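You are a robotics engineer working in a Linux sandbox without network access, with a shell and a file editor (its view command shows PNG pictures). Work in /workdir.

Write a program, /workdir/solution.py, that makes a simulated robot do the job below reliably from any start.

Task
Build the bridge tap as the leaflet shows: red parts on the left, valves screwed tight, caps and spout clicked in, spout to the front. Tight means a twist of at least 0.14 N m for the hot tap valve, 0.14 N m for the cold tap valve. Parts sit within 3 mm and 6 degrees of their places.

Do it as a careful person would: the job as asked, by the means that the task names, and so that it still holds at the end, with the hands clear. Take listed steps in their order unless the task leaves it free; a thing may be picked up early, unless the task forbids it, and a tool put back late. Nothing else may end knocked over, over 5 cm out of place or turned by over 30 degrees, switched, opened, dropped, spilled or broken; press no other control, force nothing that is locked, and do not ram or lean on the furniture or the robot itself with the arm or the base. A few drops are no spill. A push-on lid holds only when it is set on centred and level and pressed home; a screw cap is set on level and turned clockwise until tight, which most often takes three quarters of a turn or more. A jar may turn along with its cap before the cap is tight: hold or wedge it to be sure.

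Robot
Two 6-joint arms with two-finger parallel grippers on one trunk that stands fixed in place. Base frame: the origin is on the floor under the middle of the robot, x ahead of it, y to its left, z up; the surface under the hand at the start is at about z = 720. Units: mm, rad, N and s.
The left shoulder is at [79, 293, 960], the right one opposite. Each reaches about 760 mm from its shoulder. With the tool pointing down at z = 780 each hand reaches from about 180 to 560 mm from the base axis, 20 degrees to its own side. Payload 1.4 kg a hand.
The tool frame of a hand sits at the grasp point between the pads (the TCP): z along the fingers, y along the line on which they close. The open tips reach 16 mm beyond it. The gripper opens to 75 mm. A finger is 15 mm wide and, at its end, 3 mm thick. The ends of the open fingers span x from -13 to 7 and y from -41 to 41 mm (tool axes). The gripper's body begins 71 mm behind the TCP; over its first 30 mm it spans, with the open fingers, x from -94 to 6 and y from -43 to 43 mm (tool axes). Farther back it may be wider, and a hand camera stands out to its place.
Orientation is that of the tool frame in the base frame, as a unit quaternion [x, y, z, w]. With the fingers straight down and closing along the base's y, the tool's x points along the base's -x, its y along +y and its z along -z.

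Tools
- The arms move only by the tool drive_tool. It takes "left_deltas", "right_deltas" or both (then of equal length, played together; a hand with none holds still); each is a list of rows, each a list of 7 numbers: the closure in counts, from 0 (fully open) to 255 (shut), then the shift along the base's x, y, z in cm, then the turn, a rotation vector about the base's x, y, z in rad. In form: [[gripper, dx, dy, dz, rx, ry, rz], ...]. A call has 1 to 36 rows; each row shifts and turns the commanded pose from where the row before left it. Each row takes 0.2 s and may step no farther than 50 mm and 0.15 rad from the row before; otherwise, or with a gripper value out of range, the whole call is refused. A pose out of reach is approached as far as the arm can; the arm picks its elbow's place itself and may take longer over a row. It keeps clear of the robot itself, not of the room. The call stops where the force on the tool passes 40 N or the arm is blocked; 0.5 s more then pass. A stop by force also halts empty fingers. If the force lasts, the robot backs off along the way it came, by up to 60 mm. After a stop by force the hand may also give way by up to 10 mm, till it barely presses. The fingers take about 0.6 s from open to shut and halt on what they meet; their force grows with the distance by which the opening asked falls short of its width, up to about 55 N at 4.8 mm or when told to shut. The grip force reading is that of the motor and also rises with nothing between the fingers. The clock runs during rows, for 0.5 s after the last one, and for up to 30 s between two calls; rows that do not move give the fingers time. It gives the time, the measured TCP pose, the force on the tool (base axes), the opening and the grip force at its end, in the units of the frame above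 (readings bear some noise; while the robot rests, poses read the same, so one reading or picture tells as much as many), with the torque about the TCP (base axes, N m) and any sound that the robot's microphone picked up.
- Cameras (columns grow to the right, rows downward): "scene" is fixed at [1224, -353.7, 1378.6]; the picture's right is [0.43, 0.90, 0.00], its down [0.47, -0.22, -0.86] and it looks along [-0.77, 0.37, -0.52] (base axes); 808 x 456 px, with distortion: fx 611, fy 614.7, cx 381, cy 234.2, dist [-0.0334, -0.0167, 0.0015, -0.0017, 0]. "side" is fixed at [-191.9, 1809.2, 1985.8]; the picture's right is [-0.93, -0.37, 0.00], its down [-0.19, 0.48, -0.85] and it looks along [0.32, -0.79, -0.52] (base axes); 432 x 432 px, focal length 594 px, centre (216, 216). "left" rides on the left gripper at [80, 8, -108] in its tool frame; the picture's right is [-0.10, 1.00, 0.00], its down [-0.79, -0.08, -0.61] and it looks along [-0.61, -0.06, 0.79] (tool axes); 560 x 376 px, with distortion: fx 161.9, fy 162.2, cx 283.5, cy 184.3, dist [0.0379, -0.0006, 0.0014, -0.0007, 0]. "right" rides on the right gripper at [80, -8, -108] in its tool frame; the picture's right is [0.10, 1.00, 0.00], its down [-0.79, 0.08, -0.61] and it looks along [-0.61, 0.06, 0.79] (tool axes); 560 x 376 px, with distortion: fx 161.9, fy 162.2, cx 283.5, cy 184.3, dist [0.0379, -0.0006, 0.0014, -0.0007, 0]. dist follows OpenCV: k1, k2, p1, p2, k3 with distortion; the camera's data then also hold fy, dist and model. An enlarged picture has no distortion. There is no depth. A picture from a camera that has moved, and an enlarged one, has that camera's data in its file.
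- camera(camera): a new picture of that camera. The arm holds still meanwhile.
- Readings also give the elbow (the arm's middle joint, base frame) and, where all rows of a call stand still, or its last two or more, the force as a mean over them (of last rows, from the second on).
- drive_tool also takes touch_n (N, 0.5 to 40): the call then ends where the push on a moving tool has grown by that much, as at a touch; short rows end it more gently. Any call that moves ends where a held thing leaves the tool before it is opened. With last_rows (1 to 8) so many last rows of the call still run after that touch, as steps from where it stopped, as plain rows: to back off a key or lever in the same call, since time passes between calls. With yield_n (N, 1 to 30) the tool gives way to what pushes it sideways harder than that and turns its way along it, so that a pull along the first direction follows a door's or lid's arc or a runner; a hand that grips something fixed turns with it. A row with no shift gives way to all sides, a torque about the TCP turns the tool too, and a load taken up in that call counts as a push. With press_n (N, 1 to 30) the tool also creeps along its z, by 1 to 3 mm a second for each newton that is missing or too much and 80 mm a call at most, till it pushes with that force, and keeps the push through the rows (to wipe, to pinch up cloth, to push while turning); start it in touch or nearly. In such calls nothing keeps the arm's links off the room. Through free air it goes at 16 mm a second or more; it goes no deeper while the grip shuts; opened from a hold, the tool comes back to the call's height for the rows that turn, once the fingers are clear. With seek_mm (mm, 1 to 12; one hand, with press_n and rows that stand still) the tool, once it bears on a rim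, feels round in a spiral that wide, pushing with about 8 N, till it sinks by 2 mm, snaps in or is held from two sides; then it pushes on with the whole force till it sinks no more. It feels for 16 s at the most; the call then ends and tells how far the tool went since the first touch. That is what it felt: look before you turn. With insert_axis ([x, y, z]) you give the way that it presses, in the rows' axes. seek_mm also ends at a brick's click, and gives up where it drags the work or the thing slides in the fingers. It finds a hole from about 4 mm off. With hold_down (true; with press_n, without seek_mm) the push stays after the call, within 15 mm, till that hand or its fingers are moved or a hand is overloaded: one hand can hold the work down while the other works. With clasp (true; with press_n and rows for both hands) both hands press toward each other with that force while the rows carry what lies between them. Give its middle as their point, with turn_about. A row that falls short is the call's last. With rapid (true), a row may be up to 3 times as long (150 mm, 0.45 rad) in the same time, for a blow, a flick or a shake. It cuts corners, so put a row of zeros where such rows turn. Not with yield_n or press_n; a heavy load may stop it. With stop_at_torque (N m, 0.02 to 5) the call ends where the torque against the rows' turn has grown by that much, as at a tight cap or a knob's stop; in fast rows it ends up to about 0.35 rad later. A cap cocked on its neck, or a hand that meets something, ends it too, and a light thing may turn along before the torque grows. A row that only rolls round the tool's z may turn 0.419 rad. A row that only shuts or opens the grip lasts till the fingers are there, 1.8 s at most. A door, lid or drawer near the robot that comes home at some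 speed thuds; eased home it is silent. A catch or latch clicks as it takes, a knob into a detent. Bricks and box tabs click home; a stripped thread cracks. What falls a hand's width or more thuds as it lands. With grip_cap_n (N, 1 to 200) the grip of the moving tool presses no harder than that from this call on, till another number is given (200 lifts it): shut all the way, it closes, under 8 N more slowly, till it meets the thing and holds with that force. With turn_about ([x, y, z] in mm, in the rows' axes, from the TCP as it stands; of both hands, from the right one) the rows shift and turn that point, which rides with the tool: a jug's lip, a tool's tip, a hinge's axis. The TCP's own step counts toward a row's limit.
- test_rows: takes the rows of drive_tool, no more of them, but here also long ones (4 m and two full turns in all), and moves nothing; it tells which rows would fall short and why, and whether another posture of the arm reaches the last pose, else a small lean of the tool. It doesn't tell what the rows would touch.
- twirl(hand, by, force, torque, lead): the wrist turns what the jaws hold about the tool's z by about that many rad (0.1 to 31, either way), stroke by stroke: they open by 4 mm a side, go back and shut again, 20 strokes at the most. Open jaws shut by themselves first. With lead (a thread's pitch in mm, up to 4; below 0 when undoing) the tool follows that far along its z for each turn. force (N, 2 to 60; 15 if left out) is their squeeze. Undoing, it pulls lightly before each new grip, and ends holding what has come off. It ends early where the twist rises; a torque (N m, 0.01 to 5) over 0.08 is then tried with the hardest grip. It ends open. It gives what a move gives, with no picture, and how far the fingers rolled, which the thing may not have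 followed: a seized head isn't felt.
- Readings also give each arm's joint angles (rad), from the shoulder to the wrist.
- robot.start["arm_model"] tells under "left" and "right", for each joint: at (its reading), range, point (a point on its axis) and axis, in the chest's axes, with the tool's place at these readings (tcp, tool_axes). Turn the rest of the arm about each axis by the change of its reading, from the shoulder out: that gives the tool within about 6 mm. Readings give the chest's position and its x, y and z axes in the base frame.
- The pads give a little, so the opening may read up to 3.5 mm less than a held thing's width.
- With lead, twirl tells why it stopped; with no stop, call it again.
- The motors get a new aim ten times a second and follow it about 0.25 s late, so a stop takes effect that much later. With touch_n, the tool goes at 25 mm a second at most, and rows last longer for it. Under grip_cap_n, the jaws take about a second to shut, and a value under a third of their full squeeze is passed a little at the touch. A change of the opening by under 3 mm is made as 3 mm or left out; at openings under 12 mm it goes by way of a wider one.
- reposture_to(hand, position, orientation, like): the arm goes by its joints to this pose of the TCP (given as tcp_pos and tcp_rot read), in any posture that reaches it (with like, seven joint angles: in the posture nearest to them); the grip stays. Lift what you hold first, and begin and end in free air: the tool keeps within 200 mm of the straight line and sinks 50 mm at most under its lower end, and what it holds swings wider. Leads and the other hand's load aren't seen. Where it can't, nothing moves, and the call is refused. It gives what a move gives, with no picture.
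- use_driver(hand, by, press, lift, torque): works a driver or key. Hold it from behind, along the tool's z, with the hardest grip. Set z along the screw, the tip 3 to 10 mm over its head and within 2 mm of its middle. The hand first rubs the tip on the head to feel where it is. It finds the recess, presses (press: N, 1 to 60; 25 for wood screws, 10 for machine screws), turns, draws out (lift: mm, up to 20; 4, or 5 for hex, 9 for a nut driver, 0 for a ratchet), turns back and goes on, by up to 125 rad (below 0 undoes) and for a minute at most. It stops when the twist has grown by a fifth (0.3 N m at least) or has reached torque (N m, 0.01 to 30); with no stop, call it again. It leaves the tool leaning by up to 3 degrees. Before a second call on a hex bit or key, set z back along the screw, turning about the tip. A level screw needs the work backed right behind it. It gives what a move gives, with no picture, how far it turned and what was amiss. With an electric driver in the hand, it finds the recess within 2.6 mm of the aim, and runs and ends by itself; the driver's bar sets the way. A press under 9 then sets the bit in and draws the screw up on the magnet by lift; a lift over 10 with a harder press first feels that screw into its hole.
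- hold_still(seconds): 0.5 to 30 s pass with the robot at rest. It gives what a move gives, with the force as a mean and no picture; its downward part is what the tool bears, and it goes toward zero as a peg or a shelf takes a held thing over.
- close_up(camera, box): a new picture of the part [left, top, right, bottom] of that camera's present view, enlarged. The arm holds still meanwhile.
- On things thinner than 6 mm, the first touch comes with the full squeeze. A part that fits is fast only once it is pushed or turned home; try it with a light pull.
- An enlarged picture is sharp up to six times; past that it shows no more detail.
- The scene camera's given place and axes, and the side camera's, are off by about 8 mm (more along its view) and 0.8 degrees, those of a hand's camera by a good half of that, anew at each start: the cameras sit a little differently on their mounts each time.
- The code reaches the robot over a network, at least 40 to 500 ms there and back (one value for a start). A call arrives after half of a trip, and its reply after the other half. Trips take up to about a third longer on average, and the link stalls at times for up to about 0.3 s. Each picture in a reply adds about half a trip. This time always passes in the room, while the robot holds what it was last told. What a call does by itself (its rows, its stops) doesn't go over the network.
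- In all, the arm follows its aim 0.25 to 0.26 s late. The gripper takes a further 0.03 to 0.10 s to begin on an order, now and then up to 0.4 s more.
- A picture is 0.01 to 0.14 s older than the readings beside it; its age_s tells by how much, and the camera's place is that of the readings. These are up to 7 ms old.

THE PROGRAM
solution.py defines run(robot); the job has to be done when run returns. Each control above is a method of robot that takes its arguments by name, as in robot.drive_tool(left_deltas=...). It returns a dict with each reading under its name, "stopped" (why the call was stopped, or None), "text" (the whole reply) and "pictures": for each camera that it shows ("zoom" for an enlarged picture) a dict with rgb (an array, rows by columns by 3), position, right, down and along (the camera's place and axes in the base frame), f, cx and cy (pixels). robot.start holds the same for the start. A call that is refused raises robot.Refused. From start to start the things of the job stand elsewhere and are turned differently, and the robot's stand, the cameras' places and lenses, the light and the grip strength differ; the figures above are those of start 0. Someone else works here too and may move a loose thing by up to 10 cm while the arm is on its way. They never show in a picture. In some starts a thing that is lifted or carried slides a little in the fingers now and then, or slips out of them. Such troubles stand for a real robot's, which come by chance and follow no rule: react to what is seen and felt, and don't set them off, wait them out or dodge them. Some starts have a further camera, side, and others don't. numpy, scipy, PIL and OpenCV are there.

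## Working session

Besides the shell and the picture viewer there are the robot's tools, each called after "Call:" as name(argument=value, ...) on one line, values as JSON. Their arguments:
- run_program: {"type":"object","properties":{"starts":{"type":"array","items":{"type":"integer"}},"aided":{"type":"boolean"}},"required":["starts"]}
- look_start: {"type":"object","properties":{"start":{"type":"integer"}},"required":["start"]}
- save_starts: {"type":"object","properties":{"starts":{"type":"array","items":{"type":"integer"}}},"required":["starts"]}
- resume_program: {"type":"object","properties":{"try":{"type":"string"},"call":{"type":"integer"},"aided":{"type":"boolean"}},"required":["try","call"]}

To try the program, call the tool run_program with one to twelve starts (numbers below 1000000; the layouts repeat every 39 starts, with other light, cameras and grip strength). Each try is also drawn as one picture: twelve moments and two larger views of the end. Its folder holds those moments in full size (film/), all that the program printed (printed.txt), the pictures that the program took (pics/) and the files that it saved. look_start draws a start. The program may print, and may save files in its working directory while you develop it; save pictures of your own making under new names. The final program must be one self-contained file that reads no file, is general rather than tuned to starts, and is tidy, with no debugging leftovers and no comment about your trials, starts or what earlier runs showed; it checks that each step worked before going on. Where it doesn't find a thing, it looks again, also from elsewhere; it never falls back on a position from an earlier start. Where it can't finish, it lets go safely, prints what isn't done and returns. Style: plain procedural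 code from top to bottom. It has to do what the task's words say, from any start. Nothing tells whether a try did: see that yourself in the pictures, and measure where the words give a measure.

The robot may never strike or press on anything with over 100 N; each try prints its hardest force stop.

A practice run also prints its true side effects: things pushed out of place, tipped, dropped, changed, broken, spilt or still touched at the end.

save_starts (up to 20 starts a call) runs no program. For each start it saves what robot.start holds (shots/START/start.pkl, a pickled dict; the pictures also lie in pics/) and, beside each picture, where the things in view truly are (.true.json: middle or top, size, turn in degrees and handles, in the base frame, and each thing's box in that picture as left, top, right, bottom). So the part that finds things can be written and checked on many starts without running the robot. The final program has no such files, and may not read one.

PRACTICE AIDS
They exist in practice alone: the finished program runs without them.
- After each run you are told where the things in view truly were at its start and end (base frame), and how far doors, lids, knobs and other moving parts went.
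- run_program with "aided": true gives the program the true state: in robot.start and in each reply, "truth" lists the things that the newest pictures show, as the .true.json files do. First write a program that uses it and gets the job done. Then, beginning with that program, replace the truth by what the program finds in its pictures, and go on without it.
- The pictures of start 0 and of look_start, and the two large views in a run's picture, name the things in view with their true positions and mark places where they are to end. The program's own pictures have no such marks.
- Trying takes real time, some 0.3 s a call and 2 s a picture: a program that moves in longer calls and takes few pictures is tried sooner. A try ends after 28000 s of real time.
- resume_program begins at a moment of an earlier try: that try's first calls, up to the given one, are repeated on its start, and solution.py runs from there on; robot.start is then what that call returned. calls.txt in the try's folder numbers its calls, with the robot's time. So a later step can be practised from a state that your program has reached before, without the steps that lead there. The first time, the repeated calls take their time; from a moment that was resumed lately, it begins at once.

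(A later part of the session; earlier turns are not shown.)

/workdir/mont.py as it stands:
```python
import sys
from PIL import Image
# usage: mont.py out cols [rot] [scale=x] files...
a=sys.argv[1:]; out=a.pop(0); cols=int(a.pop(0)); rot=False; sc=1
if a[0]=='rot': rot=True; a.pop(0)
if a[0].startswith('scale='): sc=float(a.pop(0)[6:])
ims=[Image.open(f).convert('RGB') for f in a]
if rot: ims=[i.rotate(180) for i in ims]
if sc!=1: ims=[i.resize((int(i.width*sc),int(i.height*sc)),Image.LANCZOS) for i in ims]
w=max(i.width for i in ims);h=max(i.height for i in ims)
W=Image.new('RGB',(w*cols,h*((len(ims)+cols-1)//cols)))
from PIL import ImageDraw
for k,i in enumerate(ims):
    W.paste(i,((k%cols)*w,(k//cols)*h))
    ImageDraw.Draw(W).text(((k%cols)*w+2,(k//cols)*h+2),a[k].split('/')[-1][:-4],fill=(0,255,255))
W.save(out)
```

```bash
cd /workdir/dev; cat p_stage.py p_start.py p_main.py; cat hooks.py wrapper.py
```

```text
from p_find import *

# ---------------------------------------------------------------- planning a part's way to its seat

STANDS = dict(body=[0 * Y, np.pi / 2 * Y, -np.pi / 2 * Y], spout=[np.pi / 2 * X, -np.pi / 2 * X])


def rate_seat(part, solids):
    """Rates the holds for putting a part in. The hand must be over its axis, and the camera must see its lower end."""
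    kind = part['kind']
    ends = np.array([apply(inv(hold), kind['tip'] - 16 * Z) for hold in kind['holds']])
    sees = [pixels(arm, arm['lens'], ends)[:, 1] > 4 for arm in ARMS.values()]
    centred = np.linalg.norm(apply(kind['holds'], PAD)[:, :2], axis=1) < 1
    scores, poses = rate_holds(part, seat_of(part), kind['clear'] + 18, solids, np.array(sees) & centred)
    return 1.5 * scores, poses


def find_stands(part):
    """Free places where a part could be set down, in each of its turns, with the holds rated by reach alone."""
    kind, D = part['kind'], WORLD['deck']
    plan = plan_grid([400, D[1, 3]], [300, 520], 5)
    others = FRAME + deck_block() + things(part) + WORLD['blocked']
    free = np.min([distance(others, plan + h * Z, 70) for h in (-8, 6, 25, 90)], axis=0)
    maps = np.dstack([free, over_board(plan).min(-1)]).astype(np.float32)
    spots = np.array([(x, y) for y in np.arange(-330, 331, 20) + D[1, 3] for x in np.arange(265, D[0, 3] - 60, 15)])
    stands = []
    for lie in STANDS.get(part['sort'], [0 * Z]):
        clear = None
        for yaw in np.arange({1: 24, 4: 6}.get(kind['order'], 1)) * np.pi / 12:
            R = rot(Z * yaw) @ rot(lie)
            points = (kind['skin'][::1 + len(kind['skin']) // 150] - kind['middle']) @ R.T
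            low = ((kind['skin'] - kind['middle']) @ R[2]).min()
            room_left, inside = cv2.split(sample(maps, ((spots[:, None] + points[:, :2] - plan[0, 0, :2]) / 5)[..., ::-1]))
            feet = inside[:, points[:, 2] < low + 6]
            floor = np.where(feet.min(1) > 6, BOARD, np.where(inside.max(1) < -12, TABLE, np.nan))
            worth = np.where(np.isfinite(floor), room_left.min(1) - np.abs(spots[:, 0] - 400) / 12, -99)
            for band in np.array_split(np.arange(len(spots)), 7 if kind['order'] == 1 else 14):
                k = band[worth[band].argmax()]
                if np.isfinite(floor[k]) and room_left[k].min() > 16:
                    T = pose(np.r_[spots[k], D[2, 3] + floor[k] - low] - R @ kind['middle'], R)
                    if clear is None:
                        ground = [box(-900, 900, -900, 900, 0, D[2, 3] + floor[k])] + moved(kind['solids'], T)
                        clear = np.minimum(*room(T @ kind['holds'], opening(kind['widths']) + 3, ground)) > 0
                    scores = rate_holds(part, T, RISE, [], clear)[0] - max(0, 40 - room_left[k].min()) / 10
                    stands.append(dict(T=T, scores=scores, poses=None))
    return stands


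def plan_ahead(part, start, home, stands, solids, direct=True):
    """The best hand and hold to go on with, given the scores of coming by each. Gives its score, the hand's and the
    hold's number, and the stand on which to set the part down next (None: straight to the seat)."""
    toll = 6 + 3 * part['moves'] + 20 * (part['sort'] == 'valve')
    while stands:
        scores, value = np.array([stand['scores'] for stand in stands]), home
        for _ in range(3):
            staged = scores + (scores + value).max((1, 2))[:, None, None] - toll
            value = np.maximum(home, staged.max(0))
        total = start + (value if direct else staged.max(0))
        h, k = np.unravel_index(total.argmax(), total.shape)
        if direct and home[h, k] >= value[h, k] or not np.isfinite(total[h, k]):
            return total[h, k], h, k, None
        stand = stands[staged[:, h, k].argmax()]
        if stand['poses'] is not None:
            return total[h, k], h, k, stand
        exact, stand['poses'] = rate_holds(part, stand['T'], RISE, solids, np.isfinite(stand['scores']))
        stand['scores'] = np.minimum(exact, stand['scores'])
    h, k = np.unravel_index((start + home).argmax(), home.shape)
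    return (start + home)[h, k], h, k, None


def rate_meeting(part, giver, hold, width):
    """For a part that one hand holds so, rates each hold by which the other could take it over in the air.
    Gives the scores, and the poses of both tools."""
    kind, taker, side = part['kind'], partner(giver), np.sign(giver['hub'][1])
    holds = (kind['turns'][None] @ kind['holds'][:, None]).reshape(-1, 4, 4)
    gaps = np.repeat(opening(kind['widths']) + 3, len(kind['turns']))
    hand = moved(make_gripper(width) + make_gripper(opening(width)), hold)
    spare = np.min([np.minimum(*room(holds @ pose(-back * Z), gaps, hand)) for back in (0, 15, RISE)], axis=0)
    usable = np.flatnonzero((spare > 3) & (np.minimum(*room(holds, gaps, kind['solids'])) > 0))
    meetings = np.array([tool_pose([x, side * y, WORLD['deck'][2, 3] + z], -side * azimuth, pitch) @ spin(roll)
                         for x, y, z, azimuth, pitch, roll in itertools.product(
                             (380, 450), (-50, 50), (210, 280), (.3, .7, 1.1, 1.5), (.5, .9, 1.3, 1.7), np.arange(-2, 3) * .75)])
    ease = np.minimum(*(comfort(joints(giver, meetings @ pose(-back * Z))) for back in (0, RISE)))
    meetings, ease = meetings[ease > -8], ease[ease > -8]
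    scores = np.full((len(holds), len(meetings)), -np.inf)
    takes = (meetings @ inv(hold))[None] @ holds[usable, None]
    scores[usable] = np.minimum(*(comfort(joints(taker, takes @ pose(-back * Z))) for back in (0, RISE))) + ease
    scores[usable] += np.minimum(spare[usable, None], 10) / 2 - 5 - 3 * (holds[usable, None, :3, 2] @ hold[:3, 2] + 1)
    scores = scores.reshape(len(kind['holds']), -1)
    turn, meeting = np.unravel_index(scores.argmax(1), (len(kind['turns']), len(meetings)))
    return scores.max(1), meetings[meeting], meetings[meeting] @ inv(hold) @ kind['turns'][turn] @ kind['holds']


def choose_twin(part, home):
    """Where two loose parts are alike, takes the one that is easier to bring to this part's seat."""
    twins = [p for p in loose_parts() if p['sort'] == part['sort'] and p['T'] is not None]
    if part['sort'] in ('flange', 'shroud', 'handle') and len(twins) == 2:
        best = max(twins, key=lambda p: max((rate_holds(p, p['T'], RISE, surroundings(p))[0] + home).max(), -50)
                   + part['side'] * p['T'][1, 3] / 150)
        for key in ('T', 'evidence'):
            best[key], part[key] = part[key], best[key]


def plan_stage(part, now, grips, home, stands, solids):
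    """The best next stage, given the scores and poses of the grips on the part where it is."""
    kind, arms = part['kind'], list(ARMS.values())
    score, h, k, stand = plan_ahead(part, now, home, stands, solids)
    plan = dict(score=score, arm=arms[h], grip=grips[h, k], width=kind['widths'][k], meeting=None, last=(h, k), stand=stand)
    if score < -25 and kind['order'] != 1:
        for h, k in zip(*np.unravel_index(np.argsort(-now, axis=None)[:8], now.shape)):
            if np.isfinite(now[h, k]):
                start = np.full(now.shape, -np.inf)
                start[1 - h], gives, takes = rate_meeting(part, arms[h], inv(part['T']) @ grips[h, k], kind['widths'][k])
                score, _, then, stand = plan_ahead(part, start + now[h, k] - 6, home, stands, solids)
                if score > plan['score']:
                    plan = dict(score=score, arm=arms[h], grip=grips[h, k], width=kind['widths'][k], last=(1 - h, then),
                                meeting=(gives[then], takes[then], kind['widths'][then]), stand=stand)
    return plan


def plan_move(part):
    """How to take a part one stage on, if it can be: the hand that picks it and how, a meeting of the hands if the
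    other is to take it over, and the stand on which to set it down if it cannot go straight to its seat. Where there
    is too little room round the part, it asks for less and less."""
    choose_twin(part, rate_seat(part, surroundings(part))[0])
    solids, fixed = surroundings(part), surroundings(*[p for p in loose_parts() if p['sort'] in LIES], part)
    home, goals = rate_seat(part, solids)
    stands = []
    for others, give in ((solids, 0), (solids, 2), (solids[1:], 2), (solids[1:], 4), (fixed[1:], 0)):
        now, grips = rate_holds(part, part['T'], RISE, others, give=give)
        if np.isfinite(now).any():
            if not stands and (now + home).max() < -8 - 3 * part['moves']:
                stands = find_stands(part)
            plan = plan_stage(part, now, grips, home, stands, solids)
            log('PLAN', part['name'], plan['score'], plan['arm']['hand'], 'meeting' * bool(plan['meeting']), plan['stand'] and plan['stand']['T'][:3, 3], len(stands), [int(k) for k in plan['last']], now[plan['last']], home[plan['last']], len(solids) - len(others), give)  # dev
            if np.isfinite(plan['score']):
                return dict(plan, goal=(plan['stand']['poses'] if plan['stand'] else goals)[plan['last']])


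def hand_over(giver, hold, give, take, width):
    """Passes the held part to the other hand in the air. Tells whether that one has it. hold, give, take: the
    giver's planned pose on the part, and the planned poses of both tools."""
    taker, part = partner(giver), giver['part']
    for attempt in range(3 * travel(giver, give)):
        if check_hold(giver):
            part['T'] = carried(giver)
            goal = part['T'] @ hold @ inv(give) @ take
            if grasp(taker, part, goal, width, -goal[:3, 2]):
                let_go(giver, -tool(giver)[:3, 2])
                park(giver)
                return check_hold(taker)
    park(taker)
    return False


def set_aside(arm):
    """Sets what the hand holds down on the best free place that it reaches."""
    while holding(arm):
        part = arm['part']
        stands, turns = [stand['T'] for stand in find_stands(part)] or [part['T']], part['kind']['turns']
        goals = np.array([T @ turn @ inv(arm['held']) for T in stands for turn in turns])
        scores = np.minimum(*(comfort(joints(arm, shifted(goals, h * Z))) for h in (0, RISE)))
        tips, rest = room(goals, np.full(len(goals), opening(arm['width'])), surroundings(part))
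        rest = np.minimum(rest, wrist_room(arm, goals, surroundings(part)))
        k = (np.maximum(scores, -99) + 3 * np.minimum(np.minimum(tips + 4, rest), 5)).argmax()
        put_down(arm, part, stands[k // len(turns)], goals[k])
from p_stage import *

# ---------------------------------------------------------------- the first looks

DECK_CORNERS = np.array([(x, y, z) for x in (-55, 55) for y in (-140, 140) for z in (-30, 20)])


def list_parts():
    """The parts in the leaflet's order, each with its seat on the deck or on the body."""
    def part(sort, base, side, height):
        return dict(name={1: 'hot ', -1: 'cold ', 0: ''}[side] + sort, sort=sort, kind=KINDS[sort], base=base, side=side,
                    seat=pose([0, 90 * side, height]), T=None, evidence=0, moves=0, failures=[],
                    seated=False, tight=sort != 'valve', square=sort not in SQUARE)

    body = part('body', None, 0, 12)
    parts = [part('flange', None, 1, 0), part('flange', None, -1, 0), body]
    for sort, height in (('valve', 70), ('shroud', 70), ('handle', 94), ('cap', 110.8)):
        parts += [part(sort, body, 1, height), part(sort, body, -1, height)]
    return parts + [part('bush', body, 0, 52), part('spout', body, 0, 63.5)]


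def find_deck():
    """Looks for the deck from one place after another."""
    for hand, y, pitch in (('left', 60, .45), ('left', 170, .55), ('right', -60, .45), ('right', -170, .55)):
        arm = take_turn(hand)
        travel(arm, tool_pose([350, y, 1000], -y / 600, pitch))
        view = look(arm, np.array([(x, y, 720 - TABLE) for x in (470, 760) for y in (-280, 300)]), 0)
        T, share = fit_deck(view, [turned(pose([x, y, 720 - TABLE]), view['T'][:3, 2] * twist, view['T'][:3, 3])
                                   for x in (530, 610, 690) for y in range(-160, 161, 80)
                                   for twist in (-.07, -.025, .025, .07)], 45)
        show(view, [(DECK, T)] if share else [], 'first %.2f' % share)  # dev
        if share > .48:
            WORLD['deck'] = pose(T[:3, 3], rot(Z * heading(T[:3, 0])))
            arm['sightings'][tuple(view['q'])] = inv(view['T']) @ T
            calibrate()
            return True
    return False


def deck_viewpoints(arm, count):
    """Tool poses, as unlike in their joints as can be, from which the whole deck shows under the fingers."""
    D, side = WORLD['deck'], np.sign(arm['hub'][1])
    corners = apply(D, DECK_CORNERS[1::2] * [1, 1, 0])
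    found = []
    for x, y, z, turn, pitch, roll in itertools.product((-230, -150, -70, 0), (-40, 60, 150, 240), (150, 220),
                                                        (-.4, 0, .4), (0, .35, .7), (-.35, .35)):
        p = apply(D, [x, side * y, z])
        T = tool_pose(p, (heading(D[:3, 3] - p + 100 * X) + heading(p - arm['hub'])) / 2 + turn, pitch) @ spin(roll)
        q, uv = joints(arm, T), pixels(arm, T @ arm['lens'], corners) / arm['size']
        if comfort(q) > -4 and (uv > .05).all() and (uv < [.95, .5]).all() and np.ptp(uv[:, 0]) > .2:
            found.append((q * [3, 2, 2, 1.5, 1, 1], T))
    if not found:
        return []
    spots = np.array([q for q, _ in found])
    chosen = [np.linalg.norm(spots - spots.mean(0), axis=1).argmin()]
    while len(chosen) < count:
        chosen.append(np.linalg.norm(spots[:, None] - spots[chosen], axis=2).min(1).argmax())
    for k in range(1, count):
        chosen[k:] = sorted(chosen[k:], key=lambda i: np.linalg.norm(spots[i] - spots[chosen[k - 1]]))
    return [found[k][1] for k in chosen]


def learn_arm(arm):
    """Calibrates an arm and its camera on the deck. Tells whether enough pictures agree."""
    views = []
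    for count in (7, 11):
        for goal in deck_viewpoints(arm, count):
            travel(arm, goal)
            radius = 25 if len(arm['sightings']) > 2 else 45
            views.append(look(arm, apply(WORLD['deck'], DECK_CORNERS), radius))
            sight_deck(arm, views[-1], radius)
            calibrate()
        for view in views:
            sight_deck(arm, view, 12)
        calibrate()
        for q, seen in list(arm['sightings'].items()):
            miss = apply(camera_pose(arm, np.array(q), arm['errors']) @ seen, DECK_CORNERS) - apply(WORLD['deck'], DECK_CORNERS)
            log('miss', np.abs(miss).max())  # dev
            if np.abs(miss).max() > 6:
                del arm['sightings'][q]
        calibrate()
        if len(arm['sightings']) > 5:
            return True
    return False
from p_start import *

# ---------------------------------------------------------------- the job

def way_out(part, T):
    """The way in which a hand at pose T leaves a seated part."""
    return unit(.3 * Z - T[:3, 2]) if part['sort'] == 'spout' else Z


def leave_seated(arm, part):
    """Lets go of a part that is in its seat, and looks whether it stays there."""
    rest = THREAD * (part['sort'] == 'valve')
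    let_go(arm, way_out(part, tool(arm)))
    part['T'] = nearest_like(part['kind'], seat_of(part), part['T']) @ pose(rest * Z)
    height, seat, share = sight_seated(arm, part)
    part['seated'] = share > .25 and abs(height - rest) < 2.6
    if part['seated'] and not rest:
        part['T'] = nearest_like(part['kind'], seat_of(part), part['T'])
    if part['seated'] and part['sort'] == 'body' and red_ends(arm, seat)[0] < -4:
        part.update(T=seat_of(part) @ spin(np.pi), seated=False)


def install(part):
    """Brings a part to its seat, by as many stages and tries as it takes. Tells whether it is there."""
    last = WORLD['deck'][1, 3]
    for attempt in range(12):
        mark(part['name'])  # dev
        if not is_sure(part) and not survey([part], last) and not survey([part], last, True) and part['T'] is None:
            break
        plan, last = plan_move(part), middle_of(part)[1]
        if plan is None:
            part['failures'] = []
            for other in loose_parts():
                other['T'] = None
            survey(loose_parts(), last)
            continue
        arm = take_turn(plan['arm']['hand'])
        hold = inv(part['T']) @ plan['grip']
        if pick(arm, part, plan['grip'], plan['width']) and (not plan['meeting'] or hand_over(arm, hold, *plan['meeting'])):
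            arm, last = partner(arm) if plan['meeting'] else arm, plan['goal'][1, 3]
            if plan['stand']:
                part['moves'] += 1
                put_down(arm, part, plan['stand']['T'], plan['goal'])
            elif insert(arm, part, plan['goal']):
                leave_seated(arm, part)
        set_aside(arm)
        if part['seated']:
            break
    return part['seated']


def twist_of(part):
    return wrap(heading((inv(seat_of(part)) @ part['T'])[:3, 0]), 2 * np.pi / part['kind']['order'])


def turn_square(part):
    """Takes hold of a seated part and turns it back square to the deck."""
    T, twist, axis = part['T'], twist_of(part), seat_of(part)[:3, 3]
    scores, poses = rate_seat(part, surroundings(part))
    h, k = np.unravel_index(scores.argmax(), scores.shape)
    if np.isfinite(scores[h, k]):
        arm, goal = take_turn(list(ARMS)[h]), turned(poses[h, k], Z * twist, axis)
        if grasp(arm, part, goal, part['kind']['widths'][k], way_out(part, goal)):
            arm['load'] = None
            swing_round(arm, apply(carried(arm), np.zeros(3)), -twist, .02, stop_at_torque=.3)
            let_go(arm, way_out(part, tool(arm)))
            T = T @ spin(-twist)
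    part['T'] = T


def square_up(parts):
    """Looks at these parts from a distance, and turns those that are not square."""
    for attempt in range(5):
        for part in [part for part in parts if not part['square']]:
            side = part['side'] or (-1) ** attempt
            hand, seat = 'left' if side > 0 else 'right', seat_of(part)
            goal = overlook(ARMS[hand], apply(seat, part['kind']['skin'][::5]), seat[:3, 3] + [0, 80 * side, 130])
            if goal is not None:
                arm = take_turn(hand)
                arm['grip'] = 0
                if travel(arm, goal) and sight_seated(arm, part, 300)[2] > .25:
                    part['square'] = abs(twist_of(part)) < .055 + .01 * attempt
                    if not part['square'] and attempt < 4:
                        turn_square(part)


def assemble():
    """Fits the parts in the leaflet's order, as far as it gets."""
    for part in WORLD['parts']:
        if not part['seated'] and not install(part):
            return
        if not part['tight']:
            mark('screw ' + part['name'])  # dev
            part['tight'] = screw(part) or screw(part)
            if not part['tight']:
                return
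    mark('end')  # dev
    square_up(WORLD['parts'])


def build():
    for arm in ARMS.values():
        park(arm)
        sight_fingers(arm)
    if find_deck() and all(learn_arm(take_turn(hand)) for hand in ARMS):
        mark('calibrated')  # dev
        survey(WORLD['parts'], WORLD['deck'][1, 3] - 1)
        assemble()
    else:
        print('The deck was not found.')


def run(robot):
    set_up_arms(robot)
    set_up_cameras(robot)
    WORLD.update(deck=pose([600, 0, 720 - TABLE]), parts=list_parts(), rests=[], blocked=[])
    try:
        build()
    except robot.Refused as refusal:
        print('The robot refused a call:', refusal)
        for arm in ARMS.values():
            regain(arm)
    for arm in ARMS.values():
        set_aside(arm)
        park(arm)
    faults = ['the %s is not %s' % (part['name'], state) for part in WORLD['parts']
              for state in [state for state in ('seated', 'tight', 'square') if not part[state]][:1]]
    print('Not done: ' + ', '.join(faults) + '.' if faults else 'The tap is built.')
import numpy as np, os, pickle, cv2, time
S=dict(calls=0,n=0,file=None,t=0,quiet=False)
np.set_printoptions(precision=2,suppress=True,linewidth=200)
def log(*a):
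    if S['quiet']: return
    s='[%d %.0f] '%(S['calls'],S['t'])+' '.join(('%.2f'%x if isinstance(x,(float,np.floating)) else str(x)) for x in a)
    if S['file']: S['file'].write(s+'\n');S['file'].flush()
    else: print(s)
def show(view,items,label):
    S['n']+=1;log('#%d'%S['n'],label)
    if not S['file']: return
    import dbg
    os.makedirs('v',exist_ok=True)
    im=np.ascontiguousarray(dbg.draw(view,items,view.get('hand',()) if 'fingers' not in label else (),gap=7)[::-1,::-1])
    for c,w in(((0,0,0),3),((255,255,255),1)): cv2.putText(im,'%d %s'%(S['n'],label),(3,14),0,.45,c,w)
    cv2.imwrite('v/%03d.jpg'%S['n'],im[:,:,::-1],[1,88])
    keep={k:v for k,v in view.items() if k in('T','f','c','q','tool','gap')};keep['call']=S['calls']
    pickle.dump((dict(keep,png=cv2.imencode('.png',view['rgb'].astype(np.uint8))[1]),[T for _,T in items],label),open('v/%03d.pkl'%S['n'],'wb'))
def trace(arm,before,goal,side,aim,learn,rows):
    if S['file']:
        with open('trace.pkl','ab') as f: pickle.dump(dict(call=S['calls'],hand=arm['hand'],before=before,goal=goal,side=side,aim=aim,learn=learn,rows=rows,q=arm['q'],load=arm['load'],part=arm.get('part') and arm['part']['name'],slack=arm['slack'],force=arm['force']),f)
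def mark(tag):
    import p_arm,p_parts
    log('MARK',tag,'cpu %.0f'%time.process_time())
    if not S['file']: return
    os.makedirs('m',exist_ok=True)
    W={k:v for k,v in p_arm.WORLD.items() if k not in('robot','reply','views')}
    class P(pickle.Pickler):
        def persistent_id(s,o):
            for k,v in p_parts.KINDS.items():
                if o is v: return k
    with open('m/%04d.pkl'%S['calls'],'wb') as f: P(f).dump((W,p_arm.ARMS,S['n'],tag))
def restore(path,robot=None):
    import p_arm,p_parts
    class U(pickle.Unpickler):
        def persistent_load(s,k): return p_parts.KINDS[k]
    W,A,S['n'],tag=U(open(path,'rb')).load()
    p_arm.WORLD.update(W,robot=robot);p_arm.ARMS.update(A);[a.update(aim0=a['aim']) for a in A.values()];S['calls']=int(os.path.basename(path)[:4])
class Proxy:
    def __init__(s,robot): s.r=robot;s.start=robot.start;s.Refused=robot.Refused;S['file']=open('log.txt','w');S['truth']=robot.start.get('truth')
    def __getattr__(s,k):
        f=getattr(s.r,k)
        def call(**o):
            r=f(**o);S['calls']+=1;S['t']=r.get('time_s',S['t'])
            if 'truth' in r and r['truth']: S['truth']=r['truth']
            extra=[l for l in r['text'].split('\n') if 'reach' in l or not l.startswith(('left','right','chest','time','stops so far'))]
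            if k!='close_up' and (extra or r.get('stopped')): log('REPLY',extra,[r[h+x] for h in('left','right') for x in('_contact_force','_torque')] if r.get('stopped') else '',[x for x in r if 'sound' in x])
            return r
        return call
import sys; sys.path.insert(0,'/workdir/dev')
import hooks, p_main
def run(robot):
    p_main.run(hooks.Proxy(robot))
```

```bash
cd /workdir/dev; cat p_find.py; cat build.py; cat head.txt; cat ../lg.sh; ls ../runs | tail -15
```

```text
from p_work import *

# ---------------------------------------------------------------- finding the loose parts

BLOCK = BOARD + 22  # the top of the block in which the valves stand
CELL = 2.0  # mm, of the plans drawn from pictures
LIKELY, SURE = 25, 55  # weights of evidence

# The ways in which a part can lie: its lean in degrees, and how many headings are worth trying.
LIES = dict(flange=[(0, 1), (180, 1)], shroud=[(0, 1), (180, 1), (100, 10)], handle=[(0, 6)], valve=[(0, 3), (90, 16)],
            cap=[(0, 1), (180, 1), (90, 8)], bush=[(0, 1), (180, 1), (83, 12)])
LARGE_LIES = dict(body=[(0 * X, BOARD - 7), (np.pi / 2 * Y, TABLE + 5)],
                  spout=[(side * np.pi / 2 * X, BOARD + 3) for side in (1, -1)])


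def red_end(view, T, screens):
    """Above 0 where the body's left pillar has the red band: the farther from 0, the surer."""
    ring = np.array([(np.cos(a), np.sin(a), 0) for a in np.arange(24) * np.pi / 12])
    total = 0
    for side in (1, -1):
        band, below = (apply(T, r * ring + [0, 90 * side, z]) for r, z in ((16.3, 58.5), (17.8, 44)))
        shown = in_view(view, band, 2) & ~hidden(moved(KINDS['body']['solids'], T) + screens, band, view['T'][:3, 3])
        green = sample(tints(view), project(view, np.array([below, band]))[0])[..., 3]
        total += side * (green[0] - green[1])[shown].sum()
    return total


def over_board(points):
    """How far inside the board's edge points are (below 0: outside), across and along it."""
    return BOARD_HALF - np.abs(apply(inv(WORLD['deck']), points)[..., :2] - BOARD_MIDDLE)


def at_height(view, point, height):
    """Where the line of sight to a point meets a height over the deck's top."""
    eye = view['T'][:3, 3]
    return eye + (point - eye) * (WORLD['deck'][2, 3] + height - eye[2]) / (point[..., 2:] - eye[2])


def rested(view, kind, R, point, floor):
    """The pose of a part that rests on a floor, turned by R, with its middle on the line of sight to a point."""
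    height = floor - ((kind['skin'] - kind['middle']) @ R[2]).min()
    return pose(at_height(view, point, height) - R @ kind['middle'], R)


def plan_grid(middle, half, cell):
    x, y = np.meshgrid(*(np.arange(m - h, m + h, cell) for m, h in zip(middle, half)), indexing='ij')
    return np.stack([x, y, np.full(x.shape, WORLD['deck'][2, 3] + BOARD + 3)], -1)


def find_spots(view, known, middle, half):
    """Points of a zone where the picture has edges in all directions that no known thing explains, strongest first."""
    points = plan_grid(middle, half, CELL)
    uv = project(view, points)[0]
    yellow, red, _, green = cv2.split(sample(tints(view), uv))
    tone = sample(np.log(cv2.GaussianBlur(view['rgb'], (0, 0), 1) + 25).mean(2), uv)
    free = in_view(view, points, 3) & ~hidden(known, points.reshape(-1, 3), view['T'][:3, 3]).reshape(tone.shape)
    free &= ~((green > -.07) & (yellow > .2) & (tone < cv2.blur(tone, (15, 15)) - .1))
    free = cv2.erode(free.astype(np.uint8), np.ones((5, 5)))
    plan = cv2.merge([tone, 1.5 * yellow, np.maximum(red, 0)])
    dx, dy = cv2.Sobel(plan, -1, 1, 0, scale=.125), cv2.Sobel(plan, -1, 0, 1, scale=.125)
    weight = free / ((dx * dx + dy * dy).sum(2) + .08 ** 2)
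    xx, yy, xy = (cv2.GaussianBlur((a * b).sum(2) * weight, (0, 0), 7 / CELL) for a, b in ((dx, dx), (dy, dy), (dx, dy)))
    busy = cv2.GaussianBlur((xx + yy) / 2 - np.hypot((xx - yy) / 2, xy), (0, 0), 6 / CELL)
    peaks = (busy >= cv2.dilate(busy, np.ones((15, 15)))) & (busy > .06)
    return list(points[peaks][np.argsort(-busy[peaks])])


def guesses(view, sort, spot):
    """The ways in which a part of this sort could rest at a spot: its turn, and the height of its floor."""
    D, edge = WORLD['deck'], over_board(spot).argmin()
    inside, out = over_board(spot)[edge], D[:3, edge] * np.sign((apply(inv(D), spot)[:2] - BOARD_MIDDLE)[edge])
    on_deck = (np.abs(apply(inv(D), at_height(view, spot, 8))[:2]) < [60, 145]).all()
    floors = [BOARD] * int(inside > -25) + [TABLE] * int(inside < 15) + [0] * int(on_deck)
    for degrees, count in LIES[sort]:
        period = 2 * np.pi / (KINDS[sort]['order'] or 1 if degrees == 0 else 1)
        for yaw in np.arange(count) * period / count:
            R = rot(Z * yaw) @ rot(X * np.radians(degrees))
            for floor in floors + [BLOCK - 20] * (sort == 'valve' and degrees == 0):
                yield R, floor
            for tilt in (.4, .63) if -45 < inside < 20 and degrees % 180 == 0 and sort != 'valve' else ():
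                yield rot(np.cross(Z, out) * tilt) @ R, TABLE


def block_under(T):
    return moved([box(-21, 21, -32, 32, -22, -.5, False)], pose(T[:3, 3], WORLD['deck'][:3, :3]))


def judge(view, sort, T, screens):
    """Fits a part that is about at pose T. Gives the weight of evidence, its kind, pose and colour (above 0: red)."""
    kind, large = KINDS[sort], sort not in LIES
    tilt = .1 if large or not is_level(T) else .01
    doubt = [6, 6, 6 if large else 2, tilt, tilt, .15]
    T, share, _ = fit(kind['solids'], T, [view], doubt, kind['middle'], screens, 14 if large else 7)
    spacing = np.linalg.norm(apply(T, kind['middle']) - view['T'][:3, 3]) / view['f'] * 6
    evidence = spacing * len(outline(kind['solids'], T, view, screens)[0]) * (share - .33)
    yellow, paint = colours(view, kind, T, screens)
    brass = (yellow[paint == 0] > .3).sum() / ((paint == 0).sum() + 1)
    evidence -= 150 * max(0, brass - .25 if sort in ('bush', 'cap') else .45 - brass)
    if sort == 'valve' or sort == 'cap' and T[2, 2] > .5:
        evidence += 30 if abs(paint.sum()) > .04 * len(paint) + 1 else -100
    if sort != 'valve' and not large and over_board(at_height(view, apply(T, kind['middle']), BOARD))[0] < -5 < (T - WORLD['deck'])[0, 3]:
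        evidence -= 100
    return evidence / 3 if large else evidence - 25 * (T[2, 2] < .5), sort, T, paint.sum()


def identify(view, spot, known):
    """The small part that best explains what the picture shows at a spot."""
    found = [(-99,)]
    for sort in LIES:
        kind, starts = KINDS[sort], []
        for R, floor in guesses(view, sort, spot):
            T = rested(view, kind, R, spot, floor)
            screens = known + block_under(T) * (floor == BLOCK - 20)
            for score, T in slide(kind['solids'], T, view, 20, kind['middle'], screens):
                starts.append((score, rested(view, kind, R, apply(T, kind['middle']), floor), floor))
        for _, T, floor in sorted(starts, key=lambda s: -s[0])[:4]:
            found.append(judge(view, sort, T, known + block_under(T) * (floor == BLOCK - 20)))
    return max(found, key=lambda f: f[0])


def guess_large(view, sort, known, middle, half):
    """The poses at which the body or the spout would best cover the brass in a zone of the picture."""
    kind = KINDS[sort]
    brass = cv2.GaussianBlur(np.clip((tints(view)[..., 0] - .27) / .3, 0, 1), (0, 0), 2)
    points = kind['skin'][::len(kind['skin']) // 70] - kind['middle']
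    anchor = points[np.linalg.norm(points, axis=1).argmin()]
    grid = plan_grid(middle, half, 7).reshape(-1, 3)
    grid = grid[(sample(brass, project(view, grid[None])[0])[0] > .25) & ~hidden(known, grid, view['T'][:3, 3])]
    found = []
    for lie, floor in LARGE_LIES[sort] if len(grid) else ():
        for yaw in np.arange(0, 2 * np.pi, .13):
            R = rot(Z * yaw) @ rot(lie)
            height = floor + (anchor - kind['skin'] + kind['middle']).dot(R[2]).max()
            middles = at_height(view, grid, height) - R @ anchor
            score = sample(brass, project(view, middles[:, None] + points @ R.T)[0]).mean(1)
            found.append((score.max(), pose(middles[score.argmax()] - R @ kind['middle'], R)))
    return [T for score, T in sorted(found, key=lambda f: -f[0])[:6] if score > .3]


def find_large(view, sort, known, middle, half):
    kind, found = KINDS[sort], [(-99,)]
    for T in guess_large(view, sort, known, middle, half):
        found += [judge(view, sort, S, known) for _, S in slide(kind['solids'], T, view, 9, kind['middle'], known)]
    return max(found, key=lambda f: f[0])


def middle_of(part):
    return apply(part['T'], part['kind']['middle'])


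def loose_parts():
    return [p for p in WORLD['parts'] if not p['seated'] and all(p is not arm['part'] for arm in ARMS.values())]


def note(evidence, sort, T, paint):
    """Enters a find in the list of parts, in place of a weaker one if need be."""
    kind = KINDS[sort]
    T = levelled(T, kind['middle']) if is_level(T) else T
    rivals = [p for p in loose_parts() if p['T'] is not None and (
        distance(moved(kind['solids'], T), apply(p['T'], p['kind']['skin'])) < -1).mean() > .1
        or p['T'] is not None and np.linalg.norm(middle_of(p) - apply(T, kind['middle'])) < 15]
    slots = [p for p in loose_parts() if p['sort'] == sort and (sort not in ('cap', 'valve') or p['side'] * paint >= 0)]
    if not slots or any(p['evidence'] > evidence for p in rivals):
        return
    for p in rivals:
        p['T'] = None
    part = min(slots, key=lambda p: -1 if p['T'] is None else p['evidence'])
    if part['T'] is None or part['evidence'] < evidence:
        part.update(T=T, evidence=evidence)
        height = middle_of(part)[2] - WORLD['deck'][2, 3]
        if sort == 'valve' and is_level(T) and abs(height - BLOCK - 14) < 5 or sort == 'spout' and height > BOARD + 15:
            WORLD['rests'] = WORLD['rests'] + (block_under(T) if sort == 'valve' else rests_under(T))


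def rests_under(T):
    low, high = sorted(-np.sign(T[2, 1]) * np.array([10, 24]))
    return moved([box(-16, 16, low, high, 50, 60, False), box(-145, 20, low, high, 138, 148, False)], T)


def is_sure(part):
    return part['T'] is not None and part['evidence'] > SURE


def known_things():
    return things(*[p for p in loose_parts() if not is_sure(p)])


def red_ends(arm, T):
    """Looks closely at both pillars of the body. Gives how surely the red one is on its left, and its bettered pose."""
    kind = KINDS['body']
    views = [look(arm, apply(T, [(0, y, 0), (0, y, 70)]), 20) for y in (-90, 90)]
    T = fit(kind['solids'], T, views, [3, 3, 3, .03, .03, .03], kind['middle'], views[0]['hand'], 10)[0]
    red = sum(red_end(view, T, view['hand']) for view in views)
    [show(view, [(kind['solids'], T)], 'ends %.1f' % red) for view in views]  # dev
    return red, T


def scan(arm, middle, half, on_deck):
    """Finds the parts in a zone that the hand's camera overlooks."""
    view = look(arm, plan_grid(middle, half, 20).reshape(-1, 3), 10)
    hands = view['hand'] + hand_solids(partner(arm))
    show(view, [(known_things(), np.eye(4))], 'scan %s' % np.round(middle))  # dev
    for part in loose_parts():
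        if part['sort'] in LARGE_LIES and not is_sure(part):
            find = find_large(view, part['sort'], hands + deck_block()[:1] + known_things(), middle, half)
            if find[0] > LIKELY:
                show(view, [(part['kind']['solids'], find[2])], 'find %s %.0f %s' % (find[1], find[0], find[2][:3, 3].round()))  # dev
                if part['sort'] == 'body':
                    red, T = red_ends(arm, find[2])
                    find = min(find[0], LIKELY + 15 * abs(red)), 'body', T @ spin(np.pi * (red < 0)), 0
                note(*find)
    close = None
    for spot in find_spots(view, hands + known_things() + ([] if on_deck else deck_block()), middle, half)[:14]:
        around = spot + 36 * np.r_[np.eye(3), -np.eye(3)[:2]]
        wanted = any(p['sort'] in LIES and not is_sure(p) for p in loose_parts())
        if wanted and not hidden(known_things(), spot[None], view['T'][:3, 3]):
            if close is None or not in_view(close, around).all():
                close = look(arm, around)
            find = identify(close, spot, hands + known_things())
            show(close, [(KINDS[find[1]]['solids'], find[2])] if len(find) > 1 else [], 'spot %s: %s' % (spot[:2].round(), len(find) > 1 and '%s %.0f T%.0f %s' % (find[1], find[0], np.degrees(lean(find[2])), find[2][:3, 3].round())))  # dev
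            if find[0] > LIKELY:
                note(*find)


def overlook(arm, points, over):
    """The tool pose, near the point over or short of it, from which most of the points show, and from nearest."""
    gripper = make_gripper(75)
    places = over + np.array(list(itertools.product(np.arange(-360, 41, 30), (-50, 0, 50), (0, 50))))
    poses = np.array([tool_pose(p, share * heading(p - arm['hub']), pitch) for share in (.3, .8)
                      for pitch in np.arange(7) * .17 for p in places if p[0] > 230])
    scores = comfort(joints(arm, poses))
    usable = np.flatnonzero(scores > -15)
    for k in usable[np.minimum(*room(poses[usable], np.full(len(usable), 75), surroundings())) > 12]:
        own = apply(inv(poses[k]), points)
        shown = (np.abs(pixels(arm, arm['lens'], own) / arm['size'] - .5) < .48).all(1)
        shown &= ~hidden(gripper, own, arm['lens'][:3, 3])
        scores[k] += 100 + 100 * shown.mean() - np.linalg.norm(own - arm['lens'][:3, 3], axis=1).mean() / 12
    log('overlook', arm['hand'], over, poses[scores.argmax()][:3, 3], np.arccos(-poses[scores.argmax()][2, 2]), scores.max())  # dev
    return poses[scores.argmax()] if scores.max() > 0 else None


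def survey(wanted, near, thorough=False):
    """Looks over the bench zone by zone, from y = near on, till the wanted parts are surely found."""
    x, y, z = WORLD['deck'][:3, 3]
    zones = [(ahead, side, (150, 160), 0) for side in (-370, -120, 120, 370) for ahead in (-240, 0)]
    if thorough:
        zones = [(ahead, side, (120, 160), aside) for side in (-400, -130, 130, 400) for aside in (-110, 110)
                 for ahead in (-340, -150, 30)]
    zones.sort(key=lambda zone: (zone[1] * (near - y) <= 0, abs(y + zone[1] - near)))
    for ahead, side, half, aside in zones:
        if not all(is_sure(part) for part in wanted):
            hand, middle = 'left' if side > 0 else 'right', [x + ahead, y + side]
            goal = overlook(ARMS[hand], plan_grid(middle, half, 40).reshape(-1, 3) + 20, [x + ahead, y + side + aside, z + 200])
            if goal is not None:
                arm = take_turn(hand)
                arm['grip'] = 0
                travel(arm, goal)
                scan(arm, middle, half, thorough)
    log('SURVEY', *['%s%s' % (p['name'], '?' if p['T'] is None else '%d:%d,%d,%d,T%d' % (p['evidence'], *middle_of(p), np.degrees(lean(p['T'])))) for p in loose_parts()])  # dev
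    return all(is_sure(part) for part in wanted)
import re,ast
order='math solid fit arm parts see plan hold work find stage start main'.split()
head=open('/workdir/dev/head.txt').read()
out=[]
for n in order:
    L=[l for l in open('/workdir/dev/p_%s.py'%n).read().split('\n') if not l.endswith('# dev') and not re.match(r'from p_\w+ import \*',l)]
    out.append('\n'.join(L).strip('\n'))
s=head+'\n\n\n'.join(out)+'\n'
ast.parse(s)
open('/workdir/dev/final.py','w').write(s)
print(len(s.split('\n')),'lines; longest',max(map(len,s.split('\n'))), [w for w in('log(','show(','mark(','trace(','hooks') if re.search(r'\b'+re.escape(w),s)])
"""Builds the bridge tap.

Each hand's camera is calibrated on the deck, and the loose parts are found by fitting their outlines to its pictures.
Every part is then picked, turned over or passed on where need be, steered onto its seat by eye and checked there.
"""
#!/bin/bash
# lg.sh RUN_START [from_call] [to_call] [exclude regex]
awk -v a=${2:-0} -v b=${3:-99999} '{c=substr($1,2)+0; if(c>=a&&c<=b) print}' /workdir/runs/$1/log.txt | grep -Ev "${4:- steer }" | sed 's/  */ /g' | cut -c1-${W:-170}
031_start26
031_start3
031_start36
032_start36
033_start36
034_start10
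034_start13
034_start18
034_start2
034_start27
034_start31
034_start32
034_start36
034_start37
034_start6
```

```bash
cd /workdir; grep -n "MARK" runs/034_start6/log.txt | tail -12; W=190 ./lg.sh 034_start6 $(grep "MARK spout" runs/034_start6/log.txt | head -1 | sed 's/\[\([0-9]*\).*/\1/') 9999 " steer |travel" | head -120
```

```text
460:[510 1094] MARK cold handle cpu 108
478:[525 1126] MARK lined cold handle cpu 109
486:[537 1144] MARK hot cap cpu 112
522:[573 1203] MARK lined hot cap cpu 115
529:[583 1215] MARK cold cap cpu 116
550:[603 1254] MARK lined cold cap cpu 118
559:[615 1273] MARK bush cpu 119
582:[639 1317] MARK lined bush cpu 121
594:[656 1352] MARK spout cpu 123
610:[673 1390] MARK spout cpu 127
638:[707 1452] MARK lined spout cpu 133
664:[738 1508] MARK end cpu 143
[656 1352] #225 seated 0.61 0.71 off [2.3 0.3 0.4] h 0.9 yaw -21.3
[656 1352] MARK spout cpu 123
[656 1352] PLAN spout -30.98 left [307.82 396.5 729.33] 252 [0, 930] -4.25 -inf 0 0
[658 1359] #226 spout 0.66 [-3.14 -1.19 4.72]
[658 1359] paint spout 0.00 732
[660 1361] #227 spout 0.61 [-0.22 0.94 0.37]
[660 1361] paint spout 0.00 742
[663 1366] gripped spout 22.00 19.40
[667 1381] #228 hold 0.62 [-48.9 200.5 47.4]
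[669 1385] put down, over by -2.12
[673 1390] #229 spout 0.60 [ 2.18 -0.59 -1.33]
[673 1390] paint spout 0.00 735
[673 1390] MARK spout cpu 127
[673 1390] PLAN spout -12.35 left None 252 [0, 91] -4.01 -8.34 0 0
[676 1401] #230 spout 0.58 [-1.85 0.75 -1.51]
[676 1401] paint spout 0.00 621
[678 1403] #231 spout 0.58 [-0.45 -0.37 0.74]
[678 1403] paint spout 0.00 589
[685 1414] gripped spout 19.20 19.40
[689 1426] #232 seat 0.35 [0.9 3.4 1.8] held 0.43 [65.5 -1.9 50.8] at [ 4.1 -26.2 37.5]
[689 1426] line up 0 off [ 3.11 -25.51] 14.20 tilt [10.95 2.25 0.49]
[693 1433] #233 seat 0.33 [-0.9 -1.2 0.6] held 0.39 [65.5 -1.9 51.3] at [ 3. -6.4 26.4]
[693 1433] line up 1 off [ 2.75 -6.18] 2.92 tilt [ 4.02 1.41 -1.14]
[697 1439] #234 seat 0.33 [0.7 0.8 0.2] held 0.39 [65.5 -1.9 51.6] at [-0.5 0.2 27.3]
[697 1439] line up 2 off [-1.03 0.34] 3.85 tilt [-0.15 0.36 -0.74]
[701 1444] #235 seat 0.35 [ 0.4 0.2 -0. ] held 0.40 [65.7 -2. 51.2] at [ 4.2 -0.7 32.3]
[701 1444] line up 3 off [ 2.99 -0.17] 8.83 tilt [ 0.65 1.06 -0.57]
[705 1450] #236 seat 0.34 [-0.6 -0.3 0. ] held 0.40 [65.6 -1.9 51.6] at [ 1.9 -0.5 31. ]
[705 1450] line up 4 off [ 0.84 -0.08] 7.50 tilt [ 0.49 0.64 -0.68]
[707 1452] #237 seat 0.35 [ 0.1 -0.3 -0.1] held 0.40 [65.7 -2. 51.6] at [ 0.1 0. 28.3]
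[707 1452] line up 5 off [-0.6 0.25] 4.84 tilt [ 0.01 0.22 -0.68]
[707 1452] MARK lined spout cpu 133
[709 1454] #238 seat 0.30 [-0.2 -1.7 -1.9] held 0.43 [75. 0.4 31.5] at [-7. 24.7 13.3]
[712 1462] #239 seat 0.22 [-1.5 0.5 -0.5] held 0.35 [65.2 2.1 40.7] at [4.5 1.6 8.7]
[712 1462] press 9.00 10 1.20
[714 1468] #240 seat 0.29 [ 0.5 -1.8 0.4] held 0.35 [73.9 -0.9 25.8] at [-2.5 18.1 3.4]
[714 1468] press 1.95 16 0.00
[716 1473] #241 seat 0.29 [0.1 0. 0.4] held 0.33 [74. -0.9 25.5] at [-2.4 18.5 3.4]
[716 1473] press 1.94 22 0.00
[718 1477] #242 seat 0.30 [-0.1 0.4 -0. ] held 0.32 [74.1 -0.8 25.3] at [-2.3 18.4 3.3]
[718 1477] press 1.94 28 0.00
[719 1481] REPLY ['stopped in row 12 (left hand): the arm was blocked; the commanded pose is now the measured one'] [[-4.9, 0.6, 1.3], [-0.05, -0.04, 0.03], [0.1, -1.0, -0.2], [-0.03, -0.01,
[721 1482] #243 seat 0.31 [ 0. 0.8 -0.4] held 0.36 [74.4 -0. 26.2] at [-2.4 20.7 2. ]
[721 1482] press 1.00 34 0.00
[722 1486] REPLY ['stopped in row 12 (left hand): the arm was blocked; the commanded pose is now the measured one'] [[-7.1, 3.0, 2.7], [0.01, -0.12, 0.02], [-0.9, 0.4, -0.1], [0.01, 0.02, -0
[724 1487] #244 seat 0.30 [ 0.1 -0.9 -0.1] held 0.37 [75.1 0.8 26.6] at [-4.5 25.9 -0.1]
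[724 1487] press 1.00 40 0.00
[725 1490] REPLY ['stopped in row 12 (left hand): the arm was blocked; the commanded pose is now the measured one'] [[-6.3, 3.2, 2.1], [-0.04, -0.1, -0.01], [-0.3, 0.0, -0.1], [0.0, 0.03, -0
[727 1491] #245 seat 0.29 [-0.2 0.2 0.2] held 0.33 [73.9 -0. 31.1] at [-6.2 25.3 -1. ]
[727 1491] press 1.00 46 0.00
[728 1495] REPLY ['stopped in row 11 (left hand): the arm was blocked; the commanded pose is now the measured one'] [[4.8, -1.0, 10.7], [0.51, -0.28, -0.16], [0.1, 0.8, -0.2], [-0.01, 0.0, -
[730 1496] #246 seat 0.37 [-0.2 -1. -0.2] held 0.43 [67.7 0.7 39.2] at [ -9.4 29.2 -13.2]
[730 1496] press 1.00 46 0.00
[731 1500] REPLY ['stopped in row 11 (left hand): the arm was blocked (hand on something outside); the commanded pose is now the measured one'] [[-7.8, 1.9, 2.5], [0.15, -0.25, 0.14], [-0.4,
[733 1501] #247 seat 0.34 [1.2 1.5 0.7] held 0.41 [67.4 0.7 39.9] at [-13.2 29.7 -15.2]
[736 1507] REPLY ['stopped in row 10 (left hand): the held thing left the tool; the commanded pose is now the measured one'] [[-1.1, 0.1, -0.3], [0.01, 0.0, 0.01], [-0.5, -0.1, 0.0], [-0.02,
[738 1508] #248 seated 0.25 0.32 off [0.2 1.3 0.4] h -1.4 yaw 0.0
[738 1508] MARK end cpu 143
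[738 1508] overlook left [605.13 195.53 999.33] [605.13 145.53 999.33] 0.85 183.67
[740 1513] #249 seated 0.54 0.18 off [ 3.8 -0.1 0.3] h -0.6 yaw 7.6
[740 1513] overlook right [ 610.09 -144.4 999.33] [610.09 -94.4 999.33] 0.85 183.26
[743 1524] #250 seated 0.46 0.53 off [ 1.1 -1.5 1.8] h -0.3 yaw -0.1
[743 1524] overlook left [607.61 105.56 968.83] [ 547.61 155.56 1018.83] 0.68 179.86
[746 1535] #251 seated 0.37 0.08 off [ 4.2 -0.6 -0.3] h 3.3 yaw 11.2
[746 1535] overlook left [605.13 195.53 999.33] [605.13 145.53 999.33] 0.85 183.67
[748 1538] #252 seated 0.51 0.22 off [ 3.4 -0.6 0.6] h -0.5 yaw 32.0
[748 1538] overlook right [607.61 -54.44 968.83] [ 517.61 -4.44 1018.83] 1.02 182.22
[752 1553] #253 seated 0.44 0.11 off [ 3. -2.2 0.6] h 3.5 yaw 12.5
[752 1553] overlook left [605.13 195.53 999.33] [605.13 145.53 999.33] 0.85 183.67
[756 1567] #254 seated 0.52 0.59 off [3.5 0.6 0.7] h -0.6 yaw 35.6
[758 1570] #255 hot handle 0.49 [ 1.98 -0.23 0.7 ]
[758 1570] paint hot handle 0.00 113
[760 1572] #256 hot handle 0.45 [-0.66 -0.06 0.07]
[760 1572] paint hot handle 0.00 117
[762 1576] gripped hot handle 21.80 22.60
[766 1588] overlook left [607.61 105.56 968.83] [ 547.61 155.56 1018.83] 0.68 179.86
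[768 1592] #257 seated 0.42 0.06 off [ 4.3 0.2 -0.5] h 4.2 yaw 19.5
[768 1592] overlook left [605.13 195.53 999.33] [605.13 145.53 999.33] 0.85 183.67
[770 1595] #258 seated 0.52 0.45 off [ 4.7 0.1 -0.4] h -0.5 yaw 0.7
[770 1595] overlook right [607.61 -54.44 968.83] [ 547.61 -4.44 1018.83] 1.02 184.49
[774 1610] #259 seated 0.44 0.16 off [ 3.5 -3. 0.5] h 3.6 yaw 17.3
[774 1610] overlook left [607.61 105.56 968.83] [ 487.61 55.56 1018.83] 1.02 180.43
[778 1626] #260 seated 0.40 0.09 off [3.4 0.3 1.5] h -0.6 yaw 7.9
```

```bash
cd /workdir; python3 mont.py /tmp/m.jpg 3 runs/034_start6/v/{232,237,238,239,240,246}.jpg; python3 -c "
from PIL import Image; print(Image.open('/tmp/m.jpg').size)"
```

```text
(1680, 750)
```

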